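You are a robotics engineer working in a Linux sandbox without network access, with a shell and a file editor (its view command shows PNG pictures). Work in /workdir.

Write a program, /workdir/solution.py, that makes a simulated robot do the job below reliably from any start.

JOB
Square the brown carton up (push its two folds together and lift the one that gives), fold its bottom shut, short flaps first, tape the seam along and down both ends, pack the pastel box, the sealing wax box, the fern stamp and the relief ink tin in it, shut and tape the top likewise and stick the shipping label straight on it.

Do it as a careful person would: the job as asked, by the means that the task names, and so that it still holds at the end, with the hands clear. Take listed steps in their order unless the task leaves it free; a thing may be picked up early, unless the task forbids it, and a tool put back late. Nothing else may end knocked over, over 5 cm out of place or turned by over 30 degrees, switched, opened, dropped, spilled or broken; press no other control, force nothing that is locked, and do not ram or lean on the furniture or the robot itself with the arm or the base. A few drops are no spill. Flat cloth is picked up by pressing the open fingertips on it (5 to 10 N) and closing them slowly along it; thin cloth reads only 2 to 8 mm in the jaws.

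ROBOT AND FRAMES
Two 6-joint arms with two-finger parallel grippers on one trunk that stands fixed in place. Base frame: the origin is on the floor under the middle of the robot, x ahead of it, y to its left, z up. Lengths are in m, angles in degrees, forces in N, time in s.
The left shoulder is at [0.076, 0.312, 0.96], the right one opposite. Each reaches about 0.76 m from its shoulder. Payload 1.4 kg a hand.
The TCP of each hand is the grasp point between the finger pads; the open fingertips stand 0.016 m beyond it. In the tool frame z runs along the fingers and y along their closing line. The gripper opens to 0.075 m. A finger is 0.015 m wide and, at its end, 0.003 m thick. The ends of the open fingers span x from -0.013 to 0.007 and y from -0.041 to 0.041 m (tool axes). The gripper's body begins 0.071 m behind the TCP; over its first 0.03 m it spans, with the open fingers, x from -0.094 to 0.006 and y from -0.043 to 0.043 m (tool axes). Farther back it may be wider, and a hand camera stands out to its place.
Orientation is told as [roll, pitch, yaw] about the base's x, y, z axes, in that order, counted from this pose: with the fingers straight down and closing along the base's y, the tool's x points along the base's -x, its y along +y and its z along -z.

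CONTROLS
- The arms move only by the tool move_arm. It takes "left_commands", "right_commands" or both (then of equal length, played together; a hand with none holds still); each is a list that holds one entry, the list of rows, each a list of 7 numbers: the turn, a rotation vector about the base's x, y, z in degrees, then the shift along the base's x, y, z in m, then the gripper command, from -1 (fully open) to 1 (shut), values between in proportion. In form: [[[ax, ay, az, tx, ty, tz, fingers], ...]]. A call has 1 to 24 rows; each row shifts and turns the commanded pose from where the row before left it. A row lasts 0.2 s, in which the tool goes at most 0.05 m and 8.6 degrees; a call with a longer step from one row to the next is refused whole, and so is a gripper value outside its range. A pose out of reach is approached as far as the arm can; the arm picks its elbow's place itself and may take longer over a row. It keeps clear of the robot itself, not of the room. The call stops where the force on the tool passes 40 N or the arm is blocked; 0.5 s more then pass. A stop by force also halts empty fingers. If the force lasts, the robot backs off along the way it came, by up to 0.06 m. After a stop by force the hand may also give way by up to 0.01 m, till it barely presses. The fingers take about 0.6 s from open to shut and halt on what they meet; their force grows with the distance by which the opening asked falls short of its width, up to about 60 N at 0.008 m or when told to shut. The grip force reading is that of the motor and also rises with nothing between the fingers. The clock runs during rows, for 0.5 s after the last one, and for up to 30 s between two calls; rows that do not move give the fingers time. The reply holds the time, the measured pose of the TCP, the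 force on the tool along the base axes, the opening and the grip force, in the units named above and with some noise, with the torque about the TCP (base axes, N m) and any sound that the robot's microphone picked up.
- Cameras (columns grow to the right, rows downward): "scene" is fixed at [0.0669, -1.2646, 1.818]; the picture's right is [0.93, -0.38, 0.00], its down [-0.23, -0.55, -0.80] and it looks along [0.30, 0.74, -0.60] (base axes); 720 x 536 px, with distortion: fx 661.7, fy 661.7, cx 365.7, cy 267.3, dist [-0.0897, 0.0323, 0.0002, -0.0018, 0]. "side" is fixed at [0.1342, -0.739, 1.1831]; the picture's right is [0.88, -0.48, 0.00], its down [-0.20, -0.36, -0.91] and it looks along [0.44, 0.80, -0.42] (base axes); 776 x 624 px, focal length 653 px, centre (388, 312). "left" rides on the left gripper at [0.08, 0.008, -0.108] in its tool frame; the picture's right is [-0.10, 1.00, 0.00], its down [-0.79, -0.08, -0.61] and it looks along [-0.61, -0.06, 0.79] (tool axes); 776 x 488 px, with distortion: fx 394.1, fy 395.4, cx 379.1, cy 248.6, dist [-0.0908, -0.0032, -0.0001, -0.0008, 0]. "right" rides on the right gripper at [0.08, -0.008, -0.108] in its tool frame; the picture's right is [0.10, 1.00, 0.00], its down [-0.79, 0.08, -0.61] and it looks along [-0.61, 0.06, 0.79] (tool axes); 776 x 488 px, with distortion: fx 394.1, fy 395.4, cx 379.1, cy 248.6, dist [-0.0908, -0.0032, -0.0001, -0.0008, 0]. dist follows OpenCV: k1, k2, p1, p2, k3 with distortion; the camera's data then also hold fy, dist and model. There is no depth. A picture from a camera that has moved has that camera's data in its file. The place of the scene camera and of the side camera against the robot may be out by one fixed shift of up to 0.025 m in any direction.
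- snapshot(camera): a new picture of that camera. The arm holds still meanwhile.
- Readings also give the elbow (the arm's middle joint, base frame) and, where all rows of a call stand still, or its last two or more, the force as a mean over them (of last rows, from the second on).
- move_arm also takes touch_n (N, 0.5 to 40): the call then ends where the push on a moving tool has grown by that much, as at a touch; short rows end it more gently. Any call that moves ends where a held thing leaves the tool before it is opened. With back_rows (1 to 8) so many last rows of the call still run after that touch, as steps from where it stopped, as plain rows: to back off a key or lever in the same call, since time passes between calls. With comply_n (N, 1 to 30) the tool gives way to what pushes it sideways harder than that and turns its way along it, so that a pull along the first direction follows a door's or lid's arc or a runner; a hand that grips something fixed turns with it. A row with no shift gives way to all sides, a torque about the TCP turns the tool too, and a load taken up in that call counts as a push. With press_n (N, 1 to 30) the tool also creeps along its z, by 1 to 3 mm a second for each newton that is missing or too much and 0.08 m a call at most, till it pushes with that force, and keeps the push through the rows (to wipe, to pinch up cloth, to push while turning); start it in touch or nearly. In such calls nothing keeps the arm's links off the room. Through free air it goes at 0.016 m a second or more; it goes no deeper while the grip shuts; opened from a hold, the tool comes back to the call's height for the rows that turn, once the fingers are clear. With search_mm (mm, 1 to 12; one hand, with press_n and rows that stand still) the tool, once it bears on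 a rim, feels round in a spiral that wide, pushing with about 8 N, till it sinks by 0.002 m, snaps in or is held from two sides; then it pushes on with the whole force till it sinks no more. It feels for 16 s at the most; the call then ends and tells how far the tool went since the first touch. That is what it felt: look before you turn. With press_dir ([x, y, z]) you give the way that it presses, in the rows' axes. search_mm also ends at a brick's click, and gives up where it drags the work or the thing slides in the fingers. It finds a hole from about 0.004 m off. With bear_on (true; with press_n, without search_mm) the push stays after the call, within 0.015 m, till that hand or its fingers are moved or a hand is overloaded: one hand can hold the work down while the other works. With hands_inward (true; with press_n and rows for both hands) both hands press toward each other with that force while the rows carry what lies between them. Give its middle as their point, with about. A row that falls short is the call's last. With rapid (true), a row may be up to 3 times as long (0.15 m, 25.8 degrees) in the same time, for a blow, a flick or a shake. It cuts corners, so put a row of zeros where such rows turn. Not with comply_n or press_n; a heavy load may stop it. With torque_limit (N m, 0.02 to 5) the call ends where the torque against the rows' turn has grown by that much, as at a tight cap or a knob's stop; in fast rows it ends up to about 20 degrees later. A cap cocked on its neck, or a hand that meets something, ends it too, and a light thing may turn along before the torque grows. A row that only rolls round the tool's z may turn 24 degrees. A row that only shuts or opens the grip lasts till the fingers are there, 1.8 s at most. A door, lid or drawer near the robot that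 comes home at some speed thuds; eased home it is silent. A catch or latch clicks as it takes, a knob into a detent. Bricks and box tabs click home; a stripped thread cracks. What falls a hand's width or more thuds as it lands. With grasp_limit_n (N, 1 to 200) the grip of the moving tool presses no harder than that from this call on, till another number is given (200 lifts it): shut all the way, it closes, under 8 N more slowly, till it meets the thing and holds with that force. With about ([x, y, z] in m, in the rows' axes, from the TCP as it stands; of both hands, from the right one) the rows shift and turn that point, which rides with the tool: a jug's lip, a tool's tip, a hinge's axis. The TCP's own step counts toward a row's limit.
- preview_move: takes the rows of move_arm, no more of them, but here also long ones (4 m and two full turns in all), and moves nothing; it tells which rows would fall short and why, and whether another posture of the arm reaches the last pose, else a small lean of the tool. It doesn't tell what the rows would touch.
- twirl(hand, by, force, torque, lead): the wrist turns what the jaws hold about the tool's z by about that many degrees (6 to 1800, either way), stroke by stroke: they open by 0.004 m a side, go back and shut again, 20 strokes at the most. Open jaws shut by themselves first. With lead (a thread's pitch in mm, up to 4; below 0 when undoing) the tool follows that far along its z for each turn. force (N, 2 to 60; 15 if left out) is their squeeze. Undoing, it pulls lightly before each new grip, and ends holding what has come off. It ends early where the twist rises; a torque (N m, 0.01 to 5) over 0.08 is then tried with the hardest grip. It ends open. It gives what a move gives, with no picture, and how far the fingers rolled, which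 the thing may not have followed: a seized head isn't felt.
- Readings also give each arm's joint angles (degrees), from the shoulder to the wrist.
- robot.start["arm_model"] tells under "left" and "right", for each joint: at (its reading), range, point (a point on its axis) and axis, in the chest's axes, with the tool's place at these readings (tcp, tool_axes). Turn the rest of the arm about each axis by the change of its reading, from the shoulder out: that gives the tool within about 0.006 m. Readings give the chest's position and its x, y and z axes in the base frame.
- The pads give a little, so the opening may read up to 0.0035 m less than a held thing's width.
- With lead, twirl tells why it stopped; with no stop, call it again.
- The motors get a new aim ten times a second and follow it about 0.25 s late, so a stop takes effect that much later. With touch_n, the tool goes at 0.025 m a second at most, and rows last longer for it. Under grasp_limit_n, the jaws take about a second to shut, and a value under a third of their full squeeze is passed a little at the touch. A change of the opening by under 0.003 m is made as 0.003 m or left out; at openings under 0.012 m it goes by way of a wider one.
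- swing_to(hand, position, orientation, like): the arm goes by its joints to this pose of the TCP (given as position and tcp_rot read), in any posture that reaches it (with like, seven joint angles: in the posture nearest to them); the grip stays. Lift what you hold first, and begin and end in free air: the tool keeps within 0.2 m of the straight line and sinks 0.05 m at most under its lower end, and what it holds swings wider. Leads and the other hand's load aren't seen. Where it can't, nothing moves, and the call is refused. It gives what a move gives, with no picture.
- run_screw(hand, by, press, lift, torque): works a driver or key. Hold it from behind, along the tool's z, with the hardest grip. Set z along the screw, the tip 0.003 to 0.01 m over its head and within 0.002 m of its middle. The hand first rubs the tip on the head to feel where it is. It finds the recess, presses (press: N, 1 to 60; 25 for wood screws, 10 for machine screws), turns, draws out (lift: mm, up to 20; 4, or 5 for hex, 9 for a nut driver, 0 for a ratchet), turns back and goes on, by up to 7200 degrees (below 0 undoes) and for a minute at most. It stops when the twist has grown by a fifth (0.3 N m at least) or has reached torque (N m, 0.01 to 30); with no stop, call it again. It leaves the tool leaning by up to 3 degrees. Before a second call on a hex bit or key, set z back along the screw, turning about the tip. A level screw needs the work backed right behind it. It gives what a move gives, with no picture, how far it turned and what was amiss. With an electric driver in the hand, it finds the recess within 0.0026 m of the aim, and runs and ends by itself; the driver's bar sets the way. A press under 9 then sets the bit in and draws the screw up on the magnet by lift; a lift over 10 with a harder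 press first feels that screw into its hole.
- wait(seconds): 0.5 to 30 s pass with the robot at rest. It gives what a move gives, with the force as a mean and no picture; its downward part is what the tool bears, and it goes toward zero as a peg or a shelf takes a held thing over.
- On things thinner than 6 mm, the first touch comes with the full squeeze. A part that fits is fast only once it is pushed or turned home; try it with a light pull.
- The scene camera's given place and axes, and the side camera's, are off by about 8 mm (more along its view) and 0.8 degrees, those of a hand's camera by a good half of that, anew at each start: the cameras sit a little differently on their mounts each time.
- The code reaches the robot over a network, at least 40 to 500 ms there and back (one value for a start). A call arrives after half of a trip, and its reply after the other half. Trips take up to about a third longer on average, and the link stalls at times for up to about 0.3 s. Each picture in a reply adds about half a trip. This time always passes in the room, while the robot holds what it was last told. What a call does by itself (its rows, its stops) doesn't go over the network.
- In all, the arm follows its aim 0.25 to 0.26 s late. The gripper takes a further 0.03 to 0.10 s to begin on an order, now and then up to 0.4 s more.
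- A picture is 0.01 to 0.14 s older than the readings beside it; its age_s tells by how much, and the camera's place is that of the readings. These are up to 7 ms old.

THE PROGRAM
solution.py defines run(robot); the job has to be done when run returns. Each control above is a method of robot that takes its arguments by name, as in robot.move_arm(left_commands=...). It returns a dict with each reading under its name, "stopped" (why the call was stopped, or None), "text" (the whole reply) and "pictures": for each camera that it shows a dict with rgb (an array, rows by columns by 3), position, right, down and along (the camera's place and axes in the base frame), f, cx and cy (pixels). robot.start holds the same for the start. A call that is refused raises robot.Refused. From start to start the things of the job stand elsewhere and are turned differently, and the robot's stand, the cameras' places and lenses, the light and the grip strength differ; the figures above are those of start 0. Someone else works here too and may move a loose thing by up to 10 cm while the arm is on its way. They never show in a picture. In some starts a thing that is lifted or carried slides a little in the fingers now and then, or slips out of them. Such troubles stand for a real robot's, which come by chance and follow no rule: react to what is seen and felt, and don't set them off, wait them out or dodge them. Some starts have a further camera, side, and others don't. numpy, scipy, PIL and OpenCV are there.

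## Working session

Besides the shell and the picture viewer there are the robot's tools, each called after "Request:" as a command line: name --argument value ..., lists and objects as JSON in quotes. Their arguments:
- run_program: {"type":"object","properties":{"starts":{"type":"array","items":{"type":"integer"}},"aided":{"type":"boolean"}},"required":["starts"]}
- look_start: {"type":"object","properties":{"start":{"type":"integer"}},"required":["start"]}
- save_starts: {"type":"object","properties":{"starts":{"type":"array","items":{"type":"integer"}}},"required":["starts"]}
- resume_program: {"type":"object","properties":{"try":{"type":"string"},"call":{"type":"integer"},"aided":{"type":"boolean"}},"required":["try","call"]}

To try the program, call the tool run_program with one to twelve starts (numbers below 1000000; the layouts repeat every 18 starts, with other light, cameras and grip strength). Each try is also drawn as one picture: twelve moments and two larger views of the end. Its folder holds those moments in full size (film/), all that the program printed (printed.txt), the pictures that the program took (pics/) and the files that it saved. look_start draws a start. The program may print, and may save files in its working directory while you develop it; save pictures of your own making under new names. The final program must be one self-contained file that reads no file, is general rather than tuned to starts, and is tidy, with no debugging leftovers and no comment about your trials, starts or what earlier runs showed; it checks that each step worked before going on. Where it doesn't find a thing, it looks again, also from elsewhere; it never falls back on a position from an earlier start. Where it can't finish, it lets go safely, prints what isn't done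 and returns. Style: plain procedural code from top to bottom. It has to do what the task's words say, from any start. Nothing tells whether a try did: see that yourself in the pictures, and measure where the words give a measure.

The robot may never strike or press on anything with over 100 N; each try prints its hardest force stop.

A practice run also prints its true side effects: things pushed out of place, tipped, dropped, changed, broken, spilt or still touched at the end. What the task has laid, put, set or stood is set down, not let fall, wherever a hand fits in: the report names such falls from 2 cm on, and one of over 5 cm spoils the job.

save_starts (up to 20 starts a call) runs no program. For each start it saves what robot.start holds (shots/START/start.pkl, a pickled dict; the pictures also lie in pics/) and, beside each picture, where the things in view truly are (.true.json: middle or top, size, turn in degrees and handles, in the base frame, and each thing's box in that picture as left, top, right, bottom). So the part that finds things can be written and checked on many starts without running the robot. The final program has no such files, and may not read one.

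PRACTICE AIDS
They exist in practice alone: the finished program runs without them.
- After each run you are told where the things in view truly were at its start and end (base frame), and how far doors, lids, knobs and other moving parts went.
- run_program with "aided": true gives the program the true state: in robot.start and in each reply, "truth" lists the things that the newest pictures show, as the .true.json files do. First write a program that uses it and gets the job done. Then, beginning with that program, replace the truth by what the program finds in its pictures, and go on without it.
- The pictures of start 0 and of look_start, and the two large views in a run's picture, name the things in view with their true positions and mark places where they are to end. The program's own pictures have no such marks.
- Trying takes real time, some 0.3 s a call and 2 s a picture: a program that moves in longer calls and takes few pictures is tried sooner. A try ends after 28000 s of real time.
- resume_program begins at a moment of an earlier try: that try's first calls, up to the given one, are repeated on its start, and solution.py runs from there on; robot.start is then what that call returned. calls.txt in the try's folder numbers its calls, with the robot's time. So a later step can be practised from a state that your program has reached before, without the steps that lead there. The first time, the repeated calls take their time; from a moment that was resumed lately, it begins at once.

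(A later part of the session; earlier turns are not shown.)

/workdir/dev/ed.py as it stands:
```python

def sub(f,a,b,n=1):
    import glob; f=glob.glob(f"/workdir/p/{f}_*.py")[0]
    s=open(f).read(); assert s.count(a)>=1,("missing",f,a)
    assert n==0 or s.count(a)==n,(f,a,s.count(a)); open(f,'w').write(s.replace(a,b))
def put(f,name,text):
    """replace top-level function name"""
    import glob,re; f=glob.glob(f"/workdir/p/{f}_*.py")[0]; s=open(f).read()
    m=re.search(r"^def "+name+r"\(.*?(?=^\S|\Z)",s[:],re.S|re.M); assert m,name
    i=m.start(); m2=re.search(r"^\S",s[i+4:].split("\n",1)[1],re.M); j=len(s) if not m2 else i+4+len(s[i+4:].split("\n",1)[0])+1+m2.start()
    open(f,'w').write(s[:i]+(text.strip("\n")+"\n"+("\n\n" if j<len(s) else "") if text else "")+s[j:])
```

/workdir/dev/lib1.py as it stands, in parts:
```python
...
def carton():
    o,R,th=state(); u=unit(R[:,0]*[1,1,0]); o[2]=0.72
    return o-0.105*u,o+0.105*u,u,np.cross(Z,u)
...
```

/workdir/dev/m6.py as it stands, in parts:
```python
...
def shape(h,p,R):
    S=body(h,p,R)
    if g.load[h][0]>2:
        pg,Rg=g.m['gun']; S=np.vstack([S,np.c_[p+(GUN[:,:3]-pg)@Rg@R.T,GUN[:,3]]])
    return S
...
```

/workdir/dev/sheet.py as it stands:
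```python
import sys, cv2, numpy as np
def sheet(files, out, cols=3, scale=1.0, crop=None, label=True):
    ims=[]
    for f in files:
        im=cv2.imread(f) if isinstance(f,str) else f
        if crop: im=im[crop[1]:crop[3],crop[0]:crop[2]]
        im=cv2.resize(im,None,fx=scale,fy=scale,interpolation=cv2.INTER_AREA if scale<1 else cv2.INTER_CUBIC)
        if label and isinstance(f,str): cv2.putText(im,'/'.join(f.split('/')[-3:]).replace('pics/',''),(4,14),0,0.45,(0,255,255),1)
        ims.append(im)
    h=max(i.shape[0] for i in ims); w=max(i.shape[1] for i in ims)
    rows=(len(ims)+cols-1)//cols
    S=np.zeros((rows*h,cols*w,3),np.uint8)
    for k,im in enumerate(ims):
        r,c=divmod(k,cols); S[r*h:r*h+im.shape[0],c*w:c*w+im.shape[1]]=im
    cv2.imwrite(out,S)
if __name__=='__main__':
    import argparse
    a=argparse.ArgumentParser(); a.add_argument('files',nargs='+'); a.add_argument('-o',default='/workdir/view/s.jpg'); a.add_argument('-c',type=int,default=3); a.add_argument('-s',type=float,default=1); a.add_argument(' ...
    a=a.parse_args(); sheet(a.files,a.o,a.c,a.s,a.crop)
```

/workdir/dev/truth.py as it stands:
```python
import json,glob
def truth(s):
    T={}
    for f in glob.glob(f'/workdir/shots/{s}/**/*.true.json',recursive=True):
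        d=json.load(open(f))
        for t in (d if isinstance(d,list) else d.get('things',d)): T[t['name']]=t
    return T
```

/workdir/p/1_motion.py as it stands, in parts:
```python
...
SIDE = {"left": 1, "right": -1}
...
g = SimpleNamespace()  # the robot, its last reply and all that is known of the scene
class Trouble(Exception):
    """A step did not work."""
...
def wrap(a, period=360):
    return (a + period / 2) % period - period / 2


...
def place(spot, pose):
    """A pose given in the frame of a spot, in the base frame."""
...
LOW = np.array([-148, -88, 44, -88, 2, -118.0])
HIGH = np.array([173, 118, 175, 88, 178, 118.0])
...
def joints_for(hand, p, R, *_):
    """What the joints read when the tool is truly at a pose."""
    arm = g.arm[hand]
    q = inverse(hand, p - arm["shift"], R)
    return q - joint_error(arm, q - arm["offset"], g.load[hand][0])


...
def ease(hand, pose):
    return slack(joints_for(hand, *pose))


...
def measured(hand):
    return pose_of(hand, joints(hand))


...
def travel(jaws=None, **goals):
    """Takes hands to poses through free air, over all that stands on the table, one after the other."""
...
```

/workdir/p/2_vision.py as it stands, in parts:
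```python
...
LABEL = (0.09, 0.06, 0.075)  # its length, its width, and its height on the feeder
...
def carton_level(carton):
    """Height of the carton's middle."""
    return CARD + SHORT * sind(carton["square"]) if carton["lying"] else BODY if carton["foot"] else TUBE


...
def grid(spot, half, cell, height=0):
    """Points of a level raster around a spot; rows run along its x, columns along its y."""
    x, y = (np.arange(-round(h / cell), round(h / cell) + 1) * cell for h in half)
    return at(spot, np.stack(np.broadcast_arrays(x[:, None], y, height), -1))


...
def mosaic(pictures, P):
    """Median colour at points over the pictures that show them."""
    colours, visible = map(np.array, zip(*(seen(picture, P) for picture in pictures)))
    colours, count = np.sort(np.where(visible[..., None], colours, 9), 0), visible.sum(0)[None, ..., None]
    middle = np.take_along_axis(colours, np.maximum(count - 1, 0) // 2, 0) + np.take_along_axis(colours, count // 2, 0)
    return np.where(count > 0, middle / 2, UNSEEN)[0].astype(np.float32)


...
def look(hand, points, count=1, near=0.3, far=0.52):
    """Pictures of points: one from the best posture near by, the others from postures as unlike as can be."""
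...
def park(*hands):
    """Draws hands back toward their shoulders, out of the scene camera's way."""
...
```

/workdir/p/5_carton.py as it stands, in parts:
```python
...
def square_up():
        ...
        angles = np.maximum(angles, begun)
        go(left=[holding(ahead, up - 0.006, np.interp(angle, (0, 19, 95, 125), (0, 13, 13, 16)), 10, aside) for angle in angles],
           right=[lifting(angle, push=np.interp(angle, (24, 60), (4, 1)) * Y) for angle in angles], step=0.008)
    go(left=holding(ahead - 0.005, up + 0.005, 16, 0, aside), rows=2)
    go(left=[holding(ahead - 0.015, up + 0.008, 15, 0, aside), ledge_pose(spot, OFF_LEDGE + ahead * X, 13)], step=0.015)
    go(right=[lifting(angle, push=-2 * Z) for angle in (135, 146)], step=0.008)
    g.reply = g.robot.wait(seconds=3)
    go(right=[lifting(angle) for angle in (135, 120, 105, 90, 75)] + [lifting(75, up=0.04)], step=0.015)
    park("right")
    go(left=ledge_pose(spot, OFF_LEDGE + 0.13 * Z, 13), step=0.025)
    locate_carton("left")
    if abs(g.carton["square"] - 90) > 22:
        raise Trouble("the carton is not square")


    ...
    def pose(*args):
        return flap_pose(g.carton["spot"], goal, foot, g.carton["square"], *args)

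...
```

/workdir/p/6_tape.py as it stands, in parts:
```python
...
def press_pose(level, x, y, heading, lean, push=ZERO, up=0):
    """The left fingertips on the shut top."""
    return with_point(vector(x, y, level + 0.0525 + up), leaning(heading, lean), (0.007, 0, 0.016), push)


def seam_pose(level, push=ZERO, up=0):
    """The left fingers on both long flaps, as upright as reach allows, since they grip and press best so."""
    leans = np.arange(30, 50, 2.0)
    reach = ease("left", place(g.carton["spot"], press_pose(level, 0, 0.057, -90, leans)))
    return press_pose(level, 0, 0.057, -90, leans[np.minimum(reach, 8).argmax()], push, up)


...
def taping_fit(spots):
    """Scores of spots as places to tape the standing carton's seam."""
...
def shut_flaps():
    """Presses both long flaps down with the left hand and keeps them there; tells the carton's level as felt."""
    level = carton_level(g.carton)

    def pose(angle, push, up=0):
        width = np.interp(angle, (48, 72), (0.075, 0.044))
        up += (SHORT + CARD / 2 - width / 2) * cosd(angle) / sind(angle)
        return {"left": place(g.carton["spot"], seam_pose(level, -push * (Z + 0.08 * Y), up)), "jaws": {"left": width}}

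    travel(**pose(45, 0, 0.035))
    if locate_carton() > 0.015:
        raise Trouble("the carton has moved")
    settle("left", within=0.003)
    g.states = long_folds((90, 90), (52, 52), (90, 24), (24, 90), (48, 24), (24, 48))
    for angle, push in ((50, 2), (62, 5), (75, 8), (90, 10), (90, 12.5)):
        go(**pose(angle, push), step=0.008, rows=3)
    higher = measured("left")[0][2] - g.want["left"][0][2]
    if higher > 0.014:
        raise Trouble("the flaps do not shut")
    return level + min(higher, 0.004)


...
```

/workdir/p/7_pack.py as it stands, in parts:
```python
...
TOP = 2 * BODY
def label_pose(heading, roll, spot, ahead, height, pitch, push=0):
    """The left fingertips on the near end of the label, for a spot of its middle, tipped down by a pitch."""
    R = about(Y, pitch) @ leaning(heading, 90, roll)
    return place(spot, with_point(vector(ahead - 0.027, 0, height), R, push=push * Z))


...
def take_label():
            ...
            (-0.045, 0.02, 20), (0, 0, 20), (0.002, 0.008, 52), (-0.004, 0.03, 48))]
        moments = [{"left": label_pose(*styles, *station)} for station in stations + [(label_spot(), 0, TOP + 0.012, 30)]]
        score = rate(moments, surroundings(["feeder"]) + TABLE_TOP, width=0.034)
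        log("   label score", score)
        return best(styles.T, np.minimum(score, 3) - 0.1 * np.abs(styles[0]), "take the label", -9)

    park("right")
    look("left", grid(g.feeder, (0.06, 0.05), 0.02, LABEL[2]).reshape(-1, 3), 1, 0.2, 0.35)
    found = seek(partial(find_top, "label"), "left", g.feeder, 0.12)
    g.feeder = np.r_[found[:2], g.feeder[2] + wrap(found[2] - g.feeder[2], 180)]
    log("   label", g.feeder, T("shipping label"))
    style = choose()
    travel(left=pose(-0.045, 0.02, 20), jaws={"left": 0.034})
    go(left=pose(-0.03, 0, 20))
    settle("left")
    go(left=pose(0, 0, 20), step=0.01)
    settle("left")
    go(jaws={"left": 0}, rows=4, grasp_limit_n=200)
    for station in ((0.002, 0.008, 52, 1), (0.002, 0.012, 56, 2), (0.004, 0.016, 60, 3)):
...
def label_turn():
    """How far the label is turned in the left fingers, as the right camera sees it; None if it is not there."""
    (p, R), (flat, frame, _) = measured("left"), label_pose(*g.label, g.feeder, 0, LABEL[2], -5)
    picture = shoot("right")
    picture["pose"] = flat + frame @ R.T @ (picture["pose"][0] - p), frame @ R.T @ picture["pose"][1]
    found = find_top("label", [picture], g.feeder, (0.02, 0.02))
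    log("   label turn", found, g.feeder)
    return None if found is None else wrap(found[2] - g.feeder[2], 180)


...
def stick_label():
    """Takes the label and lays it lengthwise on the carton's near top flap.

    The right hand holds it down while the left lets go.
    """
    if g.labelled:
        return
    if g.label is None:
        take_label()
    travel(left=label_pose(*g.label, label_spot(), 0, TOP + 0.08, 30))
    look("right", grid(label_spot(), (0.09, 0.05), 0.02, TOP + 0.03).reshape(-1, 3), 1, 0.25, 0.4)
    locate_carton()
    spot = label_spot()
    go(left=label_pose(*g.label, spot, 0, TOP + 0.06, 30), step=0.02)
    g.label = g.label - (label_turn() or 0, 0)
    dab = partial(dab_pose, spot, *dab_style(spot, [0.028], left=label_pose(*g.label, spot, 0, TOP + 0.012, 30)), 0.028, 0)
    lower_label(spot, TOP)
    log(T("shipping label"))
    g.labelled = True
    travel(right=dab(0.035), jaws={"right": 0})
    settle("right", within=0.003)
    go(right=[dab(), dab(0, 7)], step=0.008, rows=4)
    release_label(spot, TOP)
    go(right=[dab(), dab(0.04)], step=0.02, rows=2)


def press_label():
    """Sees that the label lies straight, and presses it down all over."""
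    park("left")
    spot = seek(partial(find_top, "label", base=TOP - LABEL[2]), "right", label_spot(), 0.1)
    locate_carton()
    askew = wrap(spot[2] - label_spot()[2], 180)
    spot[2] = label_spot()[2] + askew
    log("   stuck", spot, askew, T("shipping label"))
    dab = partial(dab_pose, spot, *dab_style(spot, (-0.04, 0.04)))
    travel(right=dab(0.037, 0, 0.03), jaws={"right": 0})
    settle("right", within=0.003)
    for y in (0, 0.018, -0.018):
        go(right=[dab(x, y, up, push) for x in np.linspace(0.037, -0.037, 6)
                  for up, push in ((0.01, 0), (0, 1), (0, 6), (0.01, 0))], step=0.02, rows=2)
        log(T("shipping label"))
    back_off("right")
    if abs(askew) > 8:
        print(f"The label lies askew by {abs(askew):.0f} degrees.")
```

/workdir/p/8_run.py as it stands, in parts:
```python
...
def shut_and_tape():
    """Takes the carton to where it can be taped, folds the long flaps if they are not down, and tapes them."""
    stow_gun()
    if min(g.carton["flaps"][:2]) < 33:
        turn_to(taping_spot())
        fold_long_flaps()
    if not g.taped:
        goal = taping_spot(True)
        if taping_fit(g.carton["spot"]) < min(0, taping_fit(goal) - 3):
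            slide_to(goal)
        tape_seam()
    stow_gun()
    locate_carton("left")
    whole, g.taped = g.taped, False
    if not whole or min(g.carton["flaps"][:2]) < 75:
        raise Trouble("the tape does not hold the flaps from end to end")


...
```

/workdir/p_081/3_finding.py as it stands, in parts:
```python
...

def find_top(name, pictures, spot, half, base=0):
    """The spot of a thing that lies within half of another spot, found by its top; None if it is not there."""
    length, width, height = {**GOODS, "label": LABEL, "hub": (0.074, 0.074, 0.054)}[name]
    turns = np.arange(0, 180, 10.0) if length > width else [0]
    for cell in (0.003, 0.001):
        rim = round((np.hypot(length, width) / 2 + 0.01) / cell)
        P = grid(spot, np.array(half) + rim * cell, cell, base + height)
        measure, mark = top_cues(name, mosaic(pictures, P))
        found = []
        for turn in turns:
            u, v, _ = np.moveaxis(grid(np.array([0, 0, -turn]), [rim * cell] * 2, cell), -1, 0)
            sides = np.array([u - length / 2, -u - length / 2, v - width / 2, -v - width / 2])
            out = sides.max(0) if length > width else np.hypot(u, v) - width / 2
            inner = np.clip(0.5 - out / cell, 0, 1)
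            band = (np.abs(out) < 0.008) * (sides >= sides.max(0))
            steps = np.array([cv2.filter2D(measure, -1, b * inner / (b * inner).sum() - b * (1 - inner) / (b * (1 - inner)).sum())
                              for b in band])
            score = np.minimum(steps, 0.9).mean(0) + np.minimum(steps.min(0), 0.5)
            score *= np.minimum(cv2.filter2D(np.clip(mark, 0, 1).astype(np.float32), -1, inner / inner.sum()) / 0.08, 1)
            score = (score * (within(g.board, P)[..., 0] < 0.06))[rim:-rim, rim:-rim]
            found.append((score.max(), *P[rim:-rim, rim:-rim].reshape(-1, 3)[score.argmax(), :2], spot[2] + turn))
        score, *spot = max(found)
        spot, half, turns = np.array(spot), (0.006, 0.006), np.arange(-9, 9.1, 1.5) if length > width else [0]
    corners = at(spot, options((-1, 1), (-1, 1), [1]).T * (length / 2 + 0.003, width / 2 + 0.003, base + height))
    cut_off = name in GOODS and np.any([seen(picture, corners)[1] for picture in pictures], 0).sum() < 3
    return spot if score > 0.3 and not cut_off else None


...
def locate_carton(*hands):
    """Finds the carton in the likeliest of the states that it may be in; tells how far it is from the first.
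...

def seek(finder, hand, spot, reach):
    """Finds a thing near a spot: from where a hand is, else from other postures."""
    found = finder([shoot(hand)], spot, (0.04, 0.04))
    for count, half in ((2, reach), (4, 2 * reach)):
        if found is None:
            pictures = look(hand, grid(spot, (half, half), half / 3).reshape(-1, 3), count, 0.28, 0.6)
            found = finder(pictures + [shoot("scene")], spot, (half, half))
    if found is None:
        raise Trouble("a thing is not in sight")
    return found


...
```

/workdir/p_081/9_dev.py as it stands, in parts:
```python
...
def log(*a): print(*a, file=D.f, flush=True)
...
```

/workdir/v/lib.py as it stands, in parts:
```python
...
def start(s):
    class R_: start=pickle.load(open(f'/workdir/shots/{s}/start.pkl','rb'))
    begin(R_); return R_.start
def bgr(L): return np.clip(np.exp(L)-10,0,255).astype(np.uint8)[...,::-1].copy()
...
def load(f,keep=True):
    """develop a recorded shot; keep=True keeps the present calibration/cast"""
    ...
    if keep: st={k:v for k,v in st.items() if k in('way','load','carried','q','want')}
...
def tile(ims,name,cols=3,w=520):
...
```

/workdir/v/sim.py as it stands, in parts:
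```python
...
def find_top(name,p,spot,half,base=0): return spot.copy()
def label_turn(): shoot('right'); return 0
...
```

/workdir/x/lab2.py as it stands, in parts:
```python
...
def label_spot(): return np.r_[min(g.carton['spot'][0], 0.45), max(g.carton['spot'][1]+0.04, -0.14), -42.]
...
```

View /workdir/view/t2.jpg

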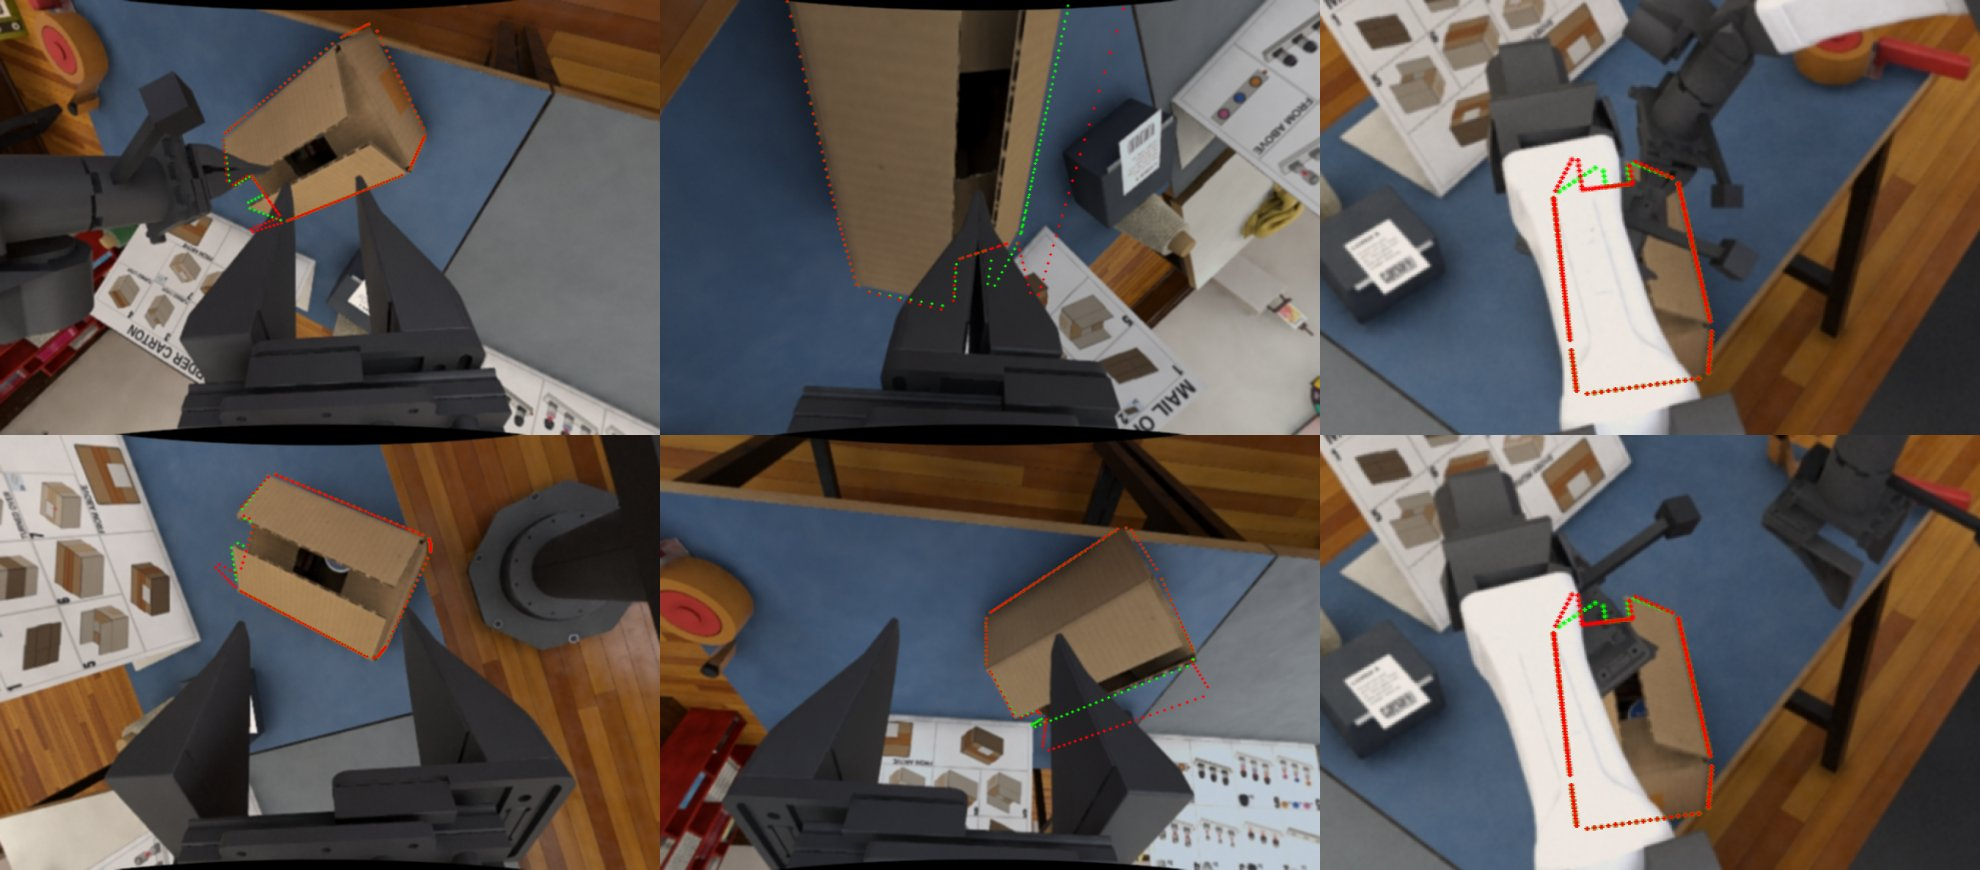

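```bash
cd /workdir; cat > /tmp/a.py <<'E'
exec(open('/workdir/v/lib.py').read())
start(0); D=SimpleNamespace(); log=print
t,pos,step,state,seen,first=pickle.load(open('/workdir/runs/083_start72/mark11.pkl','rb')); g.__dict__.update(state)
level=carton_level(g.carton); print(g.carton,level, taping_fit(g.carton['spot']))
for up in (0,0.02,0.035,0.05,0.07):
    leans=np.arange(26,66,4.0)
    p=place(g.carton['spot'],press_pose(level,0,0.057,-90,leans,up=up))
    print(up, ease('left',p).round(0))
print(joints_for('left',*place(g.carton['spot'],press_pose(level,0,0.057,-90,48.,up=0.07))[:2]), LOW,HIGH)
for f in ('083_start65/mark22','083_start76/mark11','083_start76/mark22','083_start48/mark12','083_start48/mark23'):
  try: t,pos,step,state,seen,first=pickle.load(open(f'/workdir/runs/{f}.pkl','rb')); g.__dict__.update(state)
  except Exception as e: print(e); continue
  level=carton_level(g.carton); print(f,g.carton['spot'],level)
  for up in (0,0.035,0.055,0.07):
    p=place(g.carton['spot'],press_pose(level,0,0.057,-90,leans,up=up))
    print(up, ease('left',p).round(0))
print(leans)
E
python3 /tmp/a.py; sed -n 1146,1220p runs/083_start48/log.txt | grep -v "^      est\|^    [a-z~^]\|^     *[~^]" | cut -c1-220; grep -n "^def best" -A10 p/4_goods.py; grep -n "^def rate" -A22 p/1_motion.py;  grep -n "^def ease" -A8 p/1_motion.py
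```

```text
{'lying': False, 'square': np.float64(87.03428564157954), 'foot': 0, 'flaps': array([55.524, 51.971, 90.298, 88.059]), 'spot': array([ 0.444, -0.161, 44.334])} 0.12190000000000001 4.687789059197446
0 [ 2. 11. 17. 23. 28. 33. 37. 41. 45. 48.]
0.02 [-3.  7. 14. 20. 26. 31. 35. 39. 43. 46.]
0.035 [-8.  4. 12. 18. 24. 29. 34. 38. 42. 45.]
0.05 [-18.   0.   9.  16.  22.  27.  32.  36.  40.  44.]
0.07 [-21.  -7.   5.  12.  19.  24.  29.  34.  38.  42.]
[53.297 25.678 82.275 21.584 97.33   5.69 ] [-148.  -88.   44.  -88.    2. -118.] [173. 118. 175.  88. 178. 118.]
083_start65/mark22 [ 0.438 -0.194 40.056] 0.0535
0 [-2.  7. 14. 20. 25. 30. 34. 38. 41. 44.]
0.035 [-10.   3.  11.  17.  23.  28.  32.  36.  40.  43.]
0.055 [-22.  -1.   8.  15.  21.  26.  31.  35.  39.  42.]
0.07 [-22.  -4.   6.  13.  19.  25.  29.  34.  38.  41.]
083_start76/mark11 [ 0.438 -0.176 44.974] 0.12190000000000001
0 [ 5. 13. 19. 24. 29. 34. 38. 42. 45. 49.]
0.035 [-3.  7. 14. 20. 25. 30. 35. 39. 43. 46.]
0.055 [-11.   2.  10.  17.  23.  28.  33.  37.  41.  44.]
0.07 [-21.  -2.   7.  14.  21.  26.  31.  35.  39.  43.]
083_start76/mark22 [ 0.436 -0.234 37.02 ] 0.0535
0 [-9.  3. 11. 18. 23. 28. 32. 36. 39. 42.]
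0.035 [-21.  -2.   8.  15.  21.  26.  30.  34.  38.  41.]
0.055 [-21.  -6.   5.  13.  19.  24.  29.  33.  37.  40.]
0.07 [-21. -11.   2.  11.  17.  23.  28.  32.  36.  40.]
083_start48/mark12 [ 0.454 -0.143 47.283] 0.12190000000000001
0 [ 8. 15. 21. 26. 31. 35. 39. 43. 46. 49.]
0.035 [ 1.  9. 16. 22. 27. 32. 36. 40. 44. 47.]
0.055 [-4.  6. 13. 19. 24. 29. 34. 38. 42. 45.]
0.07 [-10.   2.  10.  17.  22.  27.  32.  36.  40.  44.]
083_start48/mark23 [ 0.437 -0.237 37.827] 0.0535
0 [-22.  -4.   6.  13.  19.  24.  28.  32.  36.  39.]
0.035 [-22. -11.   2.  10.  16.  22.  27.  31.  35.  38.]
0.055 [-22. -22.  -1.   8.  14.  20.  25.  30.  34.  37.]
0.07 [-22. -22.  -5.   5.  13.  19.  24.  29.  33.  36.]
[26. 30. 34. 38. 42. 46. 50. 54. 58. 62.]
== 24 stick_label  t=1547.6 real=3372
t1555.2 R 138,-514,989 e-1,3,-1/0 F0,0,2 m22 
t1557.5 L 501,51,960 e0,3,-4/1 F-1,0,1 m10 
   shot 196 left
   shot 197 left
   label [0.553 0.08  3.   ] {'name': 'shipping label', 'centre': [0.55, 0.078, 0.795], 'size': [0.06, 0.09, 0.0], 'yaw': -89.0, 'tilt': 0, 'foot_top_z': [0.794, 0.796]}
   label score [  0.18    4.038   2.194  10.      4.448  10.     -0.141  10.     -6.221  10.    -14.693  10.    -34.125  -5.304]
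t1562.2 L 464,75,819 e-1,0,-2/0 F0,0,0 m36 w34.1 
t1563.0 L 481,76,798 e1,0,-2/0 F-1,0,1 m34 w34.1 
t1563.9 L 481,74,802 e1,-2,1/0 F0,0,0 m34 w34.1 
t1564.7 L 479,76,799 e-1,0,-1/0 F0,0,0 m34 w34.1 
t1566.0 L 510,78,801 e-1,0,0/1 F-1,0,-1 m35 w34.1 
t1567.6 L 510,78,804 e0,1,4/1 F0,0,-2 m35 w0.3 
t1569.8 L 520,77,818 e3,-1,3/1 F-1,0,1 m36 w0.3 
{'name': 'shipping label', 'centre': [0.557, 0.077, 0.81], 'size': [0.06, 0.09, 0.0], 'yaw': -88.0, 'tilt': 10, 'foot_top_z': [0.795, 0.825]} {'name': 'label feeder', 'centre': [0.588, 0.078, 0.757], 'size': [0.12, 0.118
t1572.6 L 451,74,871 e-1,0,-2/1 F-1,0,1 m42 w0.3 
{'name': 'shipping label', 'centre': [0.485, 0.076, 0.846], 'size': [0.06, 0.09, 0.0], 'yaw': -89.0, 'tilt': 35, 'foot_top_z': [0.821, 0.872]} {'name': 'label feeder', 'centre': [0.588, 0.078, 0.757], 'size': [0.12, 0.11
t1575.1 L 384,-229,913 e-1,-1,-2/1 F-1,1,1 m31 w0.3 
t1577.6 R 356,-322,1023 e0,3,-2/1 F-1,-2,2 m11 
   shot 198 right
   shot 199 left
   shot 200 right
   shot 201 scene
   fit [ 77 103  72] [23 94 69] 0.74
   fit [ 77 103  72] [23 94 69] 0.74
   LOCATED 435,-237,39 sq93 fl90,92,90,90 moved2 err -2,1,-0.2 th87
t1582.8 L 383,-228,896 e-1,-2,1/1 F0,1,0 m32 w0.3 
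   shot 202 right
   label turn [ 0.562  0.062 88.5  ] [0.553 0.08  3.   ]
FAIL Traceback (most recent call last):
  File "solution.py", line 2400, in wrapped
  File "solution.py", line 2170, in stick_label
  File "solution.py", line 2151, in dab_style
                "press the label", -9)
  File "solution.py", line 1111, in best
<run_path>.Trouble: no way within reach to press the label

RETRY stick_label no way within reach to press the label
t1584.7 L 382,-231,898 e-1,-2,1/1 F-1,1,0 m32 w0.3 
t1586.5 L 360,-181,925 e0,0,0/0 F-2,2,1 m37 w0.3 
t1587.5 R 357,-321,1020 e0,1,-4/0 F-1,-1,2 m11 
t1588.5 R 356,-321,1020 e0,1,-4/0 F-1,-1,1 m11 
t1590.3 R 383,-374,1029 e0,1,-3/0 F-1,-1,1 m3 
t1595.5 L 290,299,991 e0,-1,1/1 F-1,0,1 m20 
t1598.2 R 138,-516,989 e-1,1,-1/0 F0,0,2 m22 
t1600.7 L 304,-5,1047 e0,-1,-3/0 F0,2,2 m31 
   shot 203 left
   shot 204 right
   shot 205 scene
   fit [128   0 134] [ 87   0 131] 0.83
   LOCATED 436,-238,39 sq93 fl90,93,89,90 moved1 err -1,0,-0.7 th87
== 25 stick_label  t=1600.7 real=3477
t1600.7 L 304,-5,1047 e0,-1,-3/0 F0,2,2 m31 
FAIL Traceback (most recent call last):
  File "solution.py", line 2164, in stick_label
  File "solution.py", line 460, in travel
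  File "solution.py", line 2373, in go
  File "solution.py", line 367, in go
<run_path>.Trouble: a pose is out of reach

RETRY stick_label a pose is out of reach
t1603.9 L 305,-6,1046 e1,-1,-1/1 F0,1,1 m31 
5:def best(choices, score, what, least=0):
6-    """The row of choices with the best score."""
7-    if not (score >= least).any():
8-        raise Trouble("no way within reach to " + what)
9-    return choices[score.argmax()]
10-
11-
12-def grip_pose(name, spot, turn, lean, tilt, packing=False):
13-    """The hand on one of the goods: at its middle, or for packing high up and near one end."""
14-    length, _, height = GOODS[name]
15-    back = (length / 2 - 0.017) * (packing and name != "relief ink tin")
304:def rate(moments, solids, touched=(), width=None):
305-    """How well moments, each with a pose for one hand or both, suit the arms: up to 10, under 0 not at all."""
306-    score = 10
307-    for moment in moments:
308-        for hand, pose in moment.items():
309-            other = balls("right", moment["right"], width) if hand == "left" and "right" in moment else None
310-            gap = clearance(hand, pose, solids, other, touched, width)
311-            score = np.minimum(score, np.minimum(ease(hand, pose) - 2, 500 * (gap - 0.002)))
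312-    return score
313-
314-
315-def options(*ranges):
316-    """All combinations of values, as one array for each range."""
317-    return np.array(list(itertools.product(*ranges)), float).T
318-
319-
320-# ---------------------------------------------------------------- moving
321-
322-def aim(hand, p, R, push, friction=1):
323-    """The command under which the soft arm comes to a pose and pushes there with a force."""
324-    q = joints_for(hand, p, R)
325-    weight, middle, point = g.load[hand]
326-    g.way[hand] = np.clip(g.way[hand] + (q - g.q[hand]) / 0.12, -1, 1)
233:def ease(hand, pose):
234-    return slack(joints_for(hand, *pose))
235-
236-
237-def read_pose(hand):
238-    R = Rotation.from_euler("xyz", g.reply[hand + "_tcp_rot"], degrees=True).as_matrix()
239-    return np.array(g.reply[hand + "_position"]), R @ DOWN
240-
241-
```

```bash
cd /workdir; cat > /tmp/a.py <<'E'
exec(open('/workdir/v/lib.py').read())
start(0); D=SimpleNamespace(); log=print
ims=[]
for run,n in [('083_start48',202)]+[(f.split('/')[-2],int(l.split()[1])) for f in sorted(glob.glob('/workdir/runs/08[23]_start*/log.txt')) if '083_start48' not in f for l,m in zip(open(f).read().split('\n'),open(f).read().split('\n')[1:]) if m.startswith('   label turn')]:
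    picture=load(f'/workdir/runs/{run}/shot{n:03d}.pkl',False)
    ims.append(bgr(picture['log']))
    (p, R), (flat, frame, _) = measured("left"), label_pose(*g.label, g.feeder, 0, LABEL[2], -5)
    picture["pose"] = flat + frame @ R.T @ (picture["pose"][0] - p), frame @ R.T @ picture["pose"][1]
    print(run,n,find_top("label", [picture], g.feeder, (0.02, 0.02)),g.feeder,g.label)
    P=grid(g.feeder,(0.09,0.09),0.0005,LABEL[2]); m=mosaic([picture],P); ims.append(bgr(m))
tile(ims,'t2',4,480)
E
python3 /tmp/a.py
```

```text
083_start48 202 [ 0.562  0.062 88.5  ] [0.553 0.08  3.   ] [  0. -90.]
082_start0 33 [ 0.701  0.184 12.   ] [ 0.697  0.184 15.   ] [ 0. 90.]
082_start3 33 [  0.7     0.004 -12.   ] [ 0.699  0.004 -9.   ] [ 0. 90.]
082_start4 33 [ 0.538  0.068 17.5  ] [ 0.538  0.066 17.5  ] [-20. -90.]
082_start7 37 [ 0.633  0.081 10.5  ] [ 0.633  0.082 10.5  ] [  0. -90.]
083_start76 160 [ 0.537  0.068 13.   ] [ 0.546  0.069 16.   ] [  0. -90.]
```

View /workdir/view/t2.jpg

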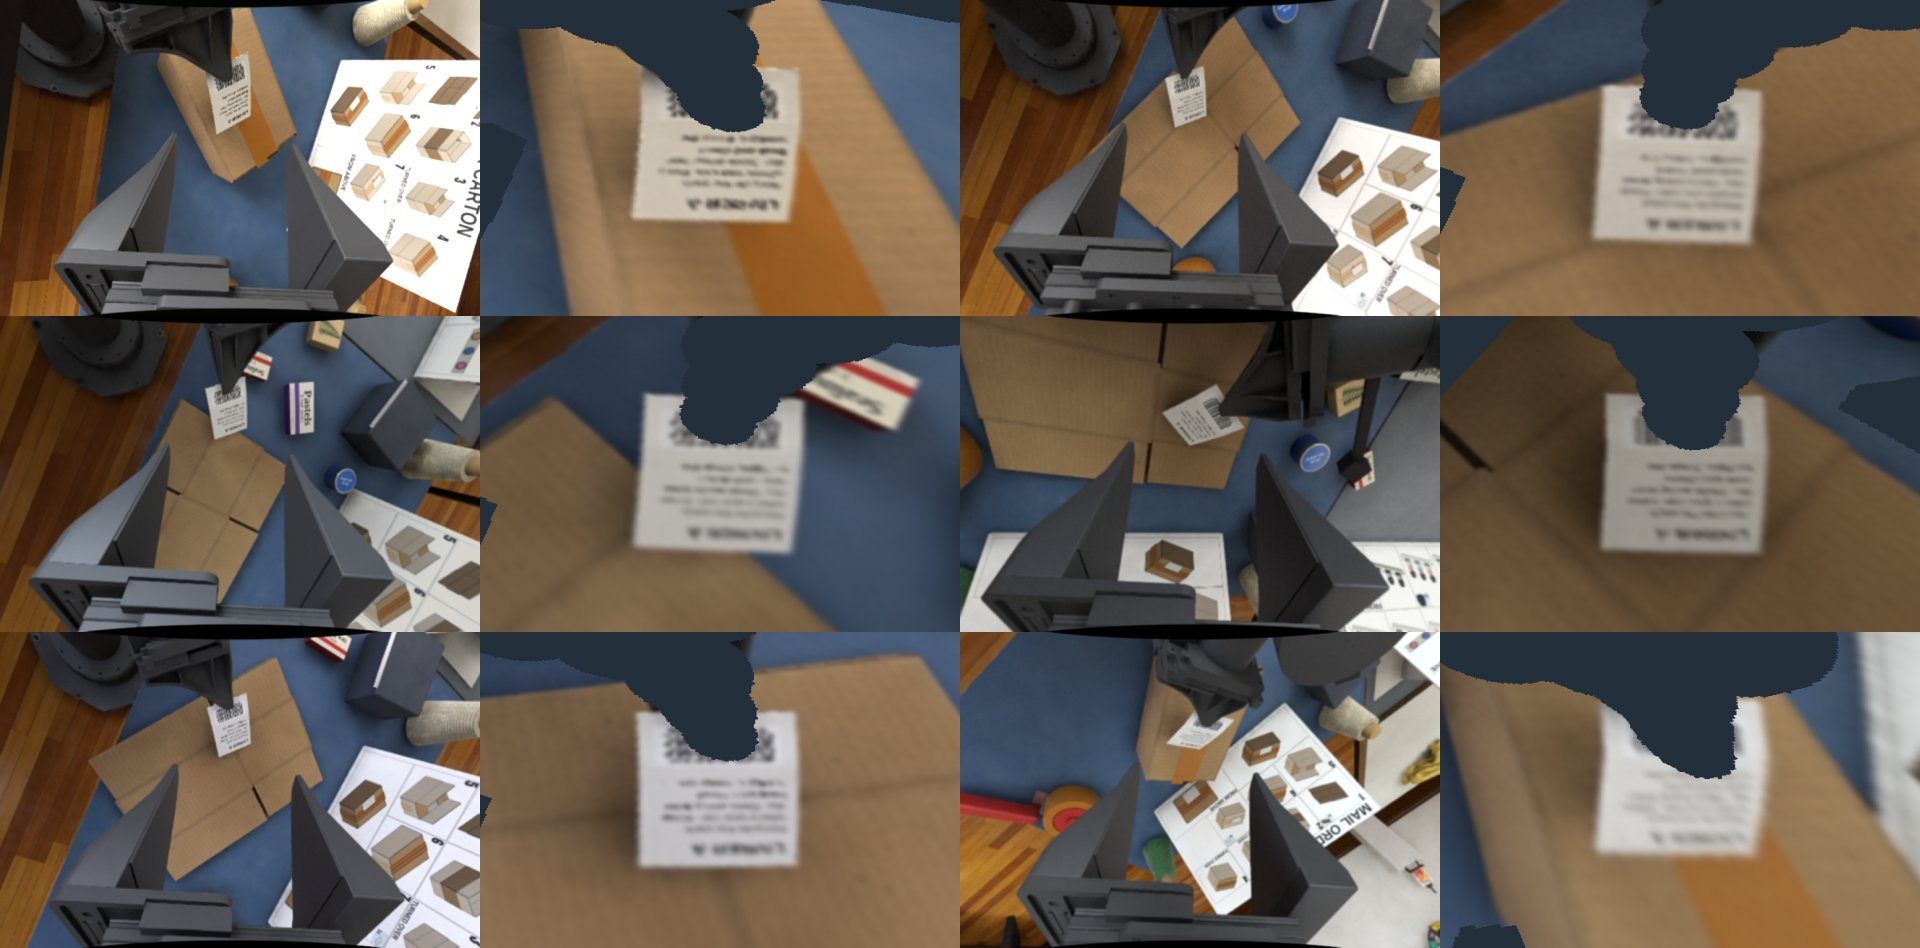

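```bash
cd /workdir; cp -r p p_083; cat > /tmp/e.py <<'E'
exec(open('/workdir/dev/ed.py').read())
sub(3,'''def find_top(name, pictures, spot, half, base=0):
    """The spot of a thing that lies within half of another spot, found by its top; None if it is not there."""''',
'''def find_top(name, pictures, spot, half, base=0, span=90):
    """The spot of a thing within half and a span of turn of another spot, found by its top; None if it is not there."""''')
sub(3,'np.arange(0, 180, 10.0) if length > width','np.arange(-span, span + 1, 10.0) if length > width')
sub(7,'find_top("label", [picture], g.feeder, (0.02, 0.02))','find_top("label", [picture], g.feeder, (0.02, 0.02), span=20)')
sub(7,'''    found = seek(partial(find_top, "label"), "left", g.feeder, 0.12)
    g.feeder = np.r_[found[:2], g.feeder[2] + wrap(found[2] - g.feeder[2], 180)]
''','''    g.feeder = seek(partial(find_top, "label", span=50), "left", g.feeder, 0.12)
''')
sub(7,'return None if found is None else wrap(found[2] - g.feeder[2], 180)','return 0 if found is None else found[2] - g.feeder[2]')
sub(7,'as the right camera sees it; None if it is not there.','as the right camera sees it.')
sub(7,'(label_turn() or 0, 0)','(label_turn(), 0)')
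sub(7,'''base=TOP - LABEL[2]), "right", label_spot(), 0.1)
    locate_carton()
    askew = wrap(spot[2] - label_spot()[2], 180)
    spot[2] = label_spot()[2] + askew
''','''base=TOP - LABEL[2], span=50), "right", label_spot(), 0.1)
    locate_carton()
    askew = spot[2] - label_spot()[2]
''')
sub(6,'press_pose(level, 0, 0.057, -90, leans)))','press_pose(level, 0, 0.057, -90, leans, up=up)))')
sub(6,'''    travel(**pose(45, 0, 0.035))
    if locate_carton() > 0.015:
        raise Trouble("the carton has moved")
''','''    carton = g.carton
    travel(**pose(45, 0, 0.035))
    if locate_carton() > 0.025:
        raise Trouble("the carton has moved")
    g.carton = carton  # from so close by it is seen less exactly than before
''')
sub(3,'''def seek(finder''','''def check_flaps(flaps, least, complaint):
    """Sees that some of the flaps are folded in far enough; if they seem not to be, both hands take a second look."""
    carton, states = g.carton, g.states
    for hands in (["left"], SIDE):
        g.carton, g.states = carton, states
        locate_carton(*hands)
        if min(g.carton["flaps"][flaps]) > least:
            return
    raise Trouble(complaint)


def seek(finder''')
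sub(5,'''    locate_carton("left")
    if min(g.carton["flaps"][2:]) < 60:
        raise Trouble("the short flaps do not stay down")''','''    check_flaps([2, 3], 60, "the short flaps do not stay down")''')
sub(5,'''    locate_carton("left")
    if min(g.carton["flaps"]) < 33:
        raise Trouble("the long flaps do not stay down")''','''    park("right")
    check_flaps([0, 1], 33, "the long flaps do not stay down")''')
sub(8,'''    locate_carton("left")
    whole, g.taped = g.taped, False
    if not whole or min(g.carton["flaps"][:2]) < 75:
        raise Trouble("the tape does not hold the flaps from end to end")''','''    whole, g.taped = g.taped, False
    if not whole:
        raise Trouble("the tape does not run from end to end")
    check_flaps([0, 1], 75, "the tape does not hold the flaps")''')
E
python3 /tmp/e.py; sed -n 395,456p runs/083_start57/log.txt | grep -v "^      est\|^    [a-z~^]\|^     *[~^]\|shot" | cut -c1-200 | tail -22;  grep -n "RETRY\|lack\|SWING" runs/083_start*/log.txt | cut -c1-120 | grep -v "start72.*RETRY\|long flaps do"; ls runs/083_start76/ | grep -v pkl; ls runs/083_start76/film
```

```text
<run_path>.Trouble: an arm fell short of its way: out of reach

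RETRY shut_and_tape an arm fell short of its way: out of reach
   TEXT ['left hand out of reach, approached as far as the arm can: row 1 (row 1: the arm would meet the other arm; short by 0.008 m and 1.0 degrees)']
t761.9 L 353,-82,940 e0,0,0/0 F0,0,-1 m29 
t763.1 L 353,-82,940 e0,0,-1/0 F0,0,0 m29 
t765.3 L 306,-59,971 e0,-1,3/0 F1,-1,-2 m24 
   SWING left
t767.2 L 304,-55,966 e-1,3,-2/1 F0,0,0 m24 
t768.4 R 448,-147,974 e0,0,0/0 F0,0,1 m35 
t769.8 R 448,-148,974 e1,0,0/0 F0,0,0 m35 w12.0 
t772.0 R 448,-181,1019 e1,0,-5/0 F-1,-1,2 m28 w12.0 
t776.1 L 258,416,992 e-2,1,2/0 F0,0,-2 m18 
t778.5 R 291,-299,990 e1,1,0/0 F0,0,0 m19 
t781.7 L 332,52,1132 e-2,-2,-4/1 F0,2,2 m17 
   fit [164  98  69] [154  90  65] 0.93
   LOCATED 465,-119,50 sq87 fl52,54,91,87 moved2 err 4,1,0.6 th87
   spot tape the carton [ 0.46 -0.12 47.  ] 4.183788577413954
== 12 slide_to  t=781.7 real=1747
   leans [np.float64(35.0), np.float64(60.0)]
t791.8 L 337,-103,909 e-2,0,-4/0 F0,0,0 m24 
t795.8 R 497,-248,900 e-1,0,-2/0 F0,0,1 m9 
runs/083_start48/log.txt:225:RETRY square_up an arm fell short of its way: stopped in row 5 (right hand): the held thing
runs/083_start48/log.txt:232:   SWING right
runs/083_start48/log.txt:759:   lack left 8
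runs/083_start48/log.txt:1189:RETRY stick_label no way within reach to press the label
runs/083_start48/log.txt:1219:RETRY stick_label a pose is out of reach
runs/083_start48/log.txt:1249:RETRY stick_label a pose is out of reach
runs/083_start48/log.txt:1279:RETRY stick_label a pose is out of reach
runs/083_start57/log.txt:90:RETRY shift the hand does not hold what it should
runs/083_start57/log.txt:247:   lack left 7
runs/083_start57/log.txt:434:RETRY shut_and_tape an arm fell short of its way: out of reach
runs/083_start57/log.txt:439:   SWING left
runs/083_start57/log.txt:676:   lack left 7
runs/083_start65/log.txt:58:RETRY shift an arm fell short of its way: stopped in row 3 (left hand): the held thing left 
runs/083_start65/log.txt:61:   SWING left
runs/083_start65/log.txt:238:   lack left 9
runs/083_start65/log.txt:602:   lack left 9
runs/083_start65/log.txt:925:RETRY shut_and_tape the gun has slid in the fingers
runs/083_start65/log.txt:1010:RETRY shut_and_tape the carton has moved
runs/083_start65/log.txt:1088:RETRY shut_and_tape the carton has moved
runs/083_start65/log.txt:1164:RETRY shut_and_tape the carton has moved
runs/083_start76/log.txt:213:   lack left 7
runs/083_start76/log.txt:562:   lack left 7
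calls.txt
film
film.png
log.txt
pics
printed.txt
solution.py
00_0s.png
01_72s.png
02_229s.png
03_352s.png
04_534s.png
05_628s.png
06_835s.png
07_992s.png
08_1088s.png
09_1147s.png
10_1323s.png
11_1452s.png
```

```bash
cd /workdir; cat > /tmp/e.py <<'E'
exec(open('/workdir/dev/ed.py').read())
sub(8,'''    whole, g.taped = g.taped, False
    if not whole:
        raise Trouble("the tape does not run from end to end")
''','''    if not g.taped:
        raise Trouble("the tape does not run from end to end")
    g.taped = False
''')
E
python3 /tmp/e.py; sed -n 412,434p runs/083_start57/log.txt | grep -v "^      est\|^     *[~^]\|shot" | cut -c1-250;  sed -n 205,226p runs/083_start48/log.txt | grep -v "^      est\|^    [a-z~^]\|^     *[~^]\|shot" | cut -c1-250; python3 -c "
import cv2
a=cv2.imread('/workdir/runs/083_start76/film.png'); print(a.shape); h=a.shape[0]; b=a[int(h*0.55):]; cv2.imwrite('/workdir/view/t2.jpg',b)"
```

```text
   fit [171  63  52] [107  39  48] 0.68
   fit [156  95  47] [63 39 28] 0.44
   LOCATED 464,-119,50 sq87 fl55,51,90,87 moved6 err 4,1,-0.2 th87
   spot tape the carton [ 0.46  -0.14  46.604] 3.7161844851502925
== 11 slide_to  t=741.5 real=1690
   leans [np.float64(35.0), np.float64(60.0)]
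   TEXT ['left hand out of reach, approached as far as the arm can: row 9 (row 9: the arm would meet the other arm; short by 0.018 m and 5.0 degrees)']
t760.9 L 353,-81,940 e0,0,0/0 F-1,1,1 m29 
FAIL Traceback (most recent call last):
  File "solution.py", line 460, in travel
    go(**{hand: path[1:]}, by_joints=True, jaws={hand: (jaws or g.jaws).get(hand, g.jaws[hand])})
  File "solution.py", line 2373, in go
    try: _go(left, right, **k)
  File "solution.py", line 385, in go
    send(commands, **options)
  File "solution.py", line 357, in send
    raise Trouble("an arm fell short of its way: " + str(g.reply["stopped"] or "out of reach"))
<run_path>.Trouble: an arm fell short of its way: out of reach

RETRY shut_and_tape an arm fell short of its way: out of reach
t346.1 L 428,-140,761 e46,79,24/22 F4,-15,-21 m18 R 429,-335,824 e24,-92,-31/21 F0,21,1 m39 w45.8  | c548,-217,765 psi-10 th2 tilt11 bb-8 fb-10 lb10 rb8
t347.3 L 372,-214,755 e-5,4,7/2 F4,-5,-6 m19  | c543,-192,784 psi-22 th2 tilt20 
t349.0 L 380,-167,750 e-3,1,-5/0 F1,-1,-1 m29  | c540,-191,788 psi-24 th2 tilt21 
t351.3 R 398,-244,827 e-16,-34,0/6 F3,13,-14 m40 w47.1  | c544,-163,780 psi-23 th2 tilt18 
   TEXT ['stopped in row 5 (right hand): the held thing left the tool; the commanded pose is now the measured one']
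t356.8 R 403,-250,849 e0,0,0/0 F0,1,-2 m39 w43.7  | c548,-161,788 psi-22 th2 tilt21 
FAIL Traceback (most recent call last):
  File "solution.py", line 1436, in square_up
  File "solution.py", line 2373, in go
  File "solution.py", line 385, in go
  File "solution.py", line 357, in send
<run_path>.Trouble: an arm fell short of its way: stopped in row 5 (right hand): the held thing left the tool; the commanded pose is now the measured one

RETRY square_up an arm fell short of its way: stopped in row 5 (right hand): the held thing left the tool; the commanded pose is now the measured one
t357.8 L 380,-166,749 e1,0,0/0 F0,0,1 m29 
(1000, 1280, 3)
```

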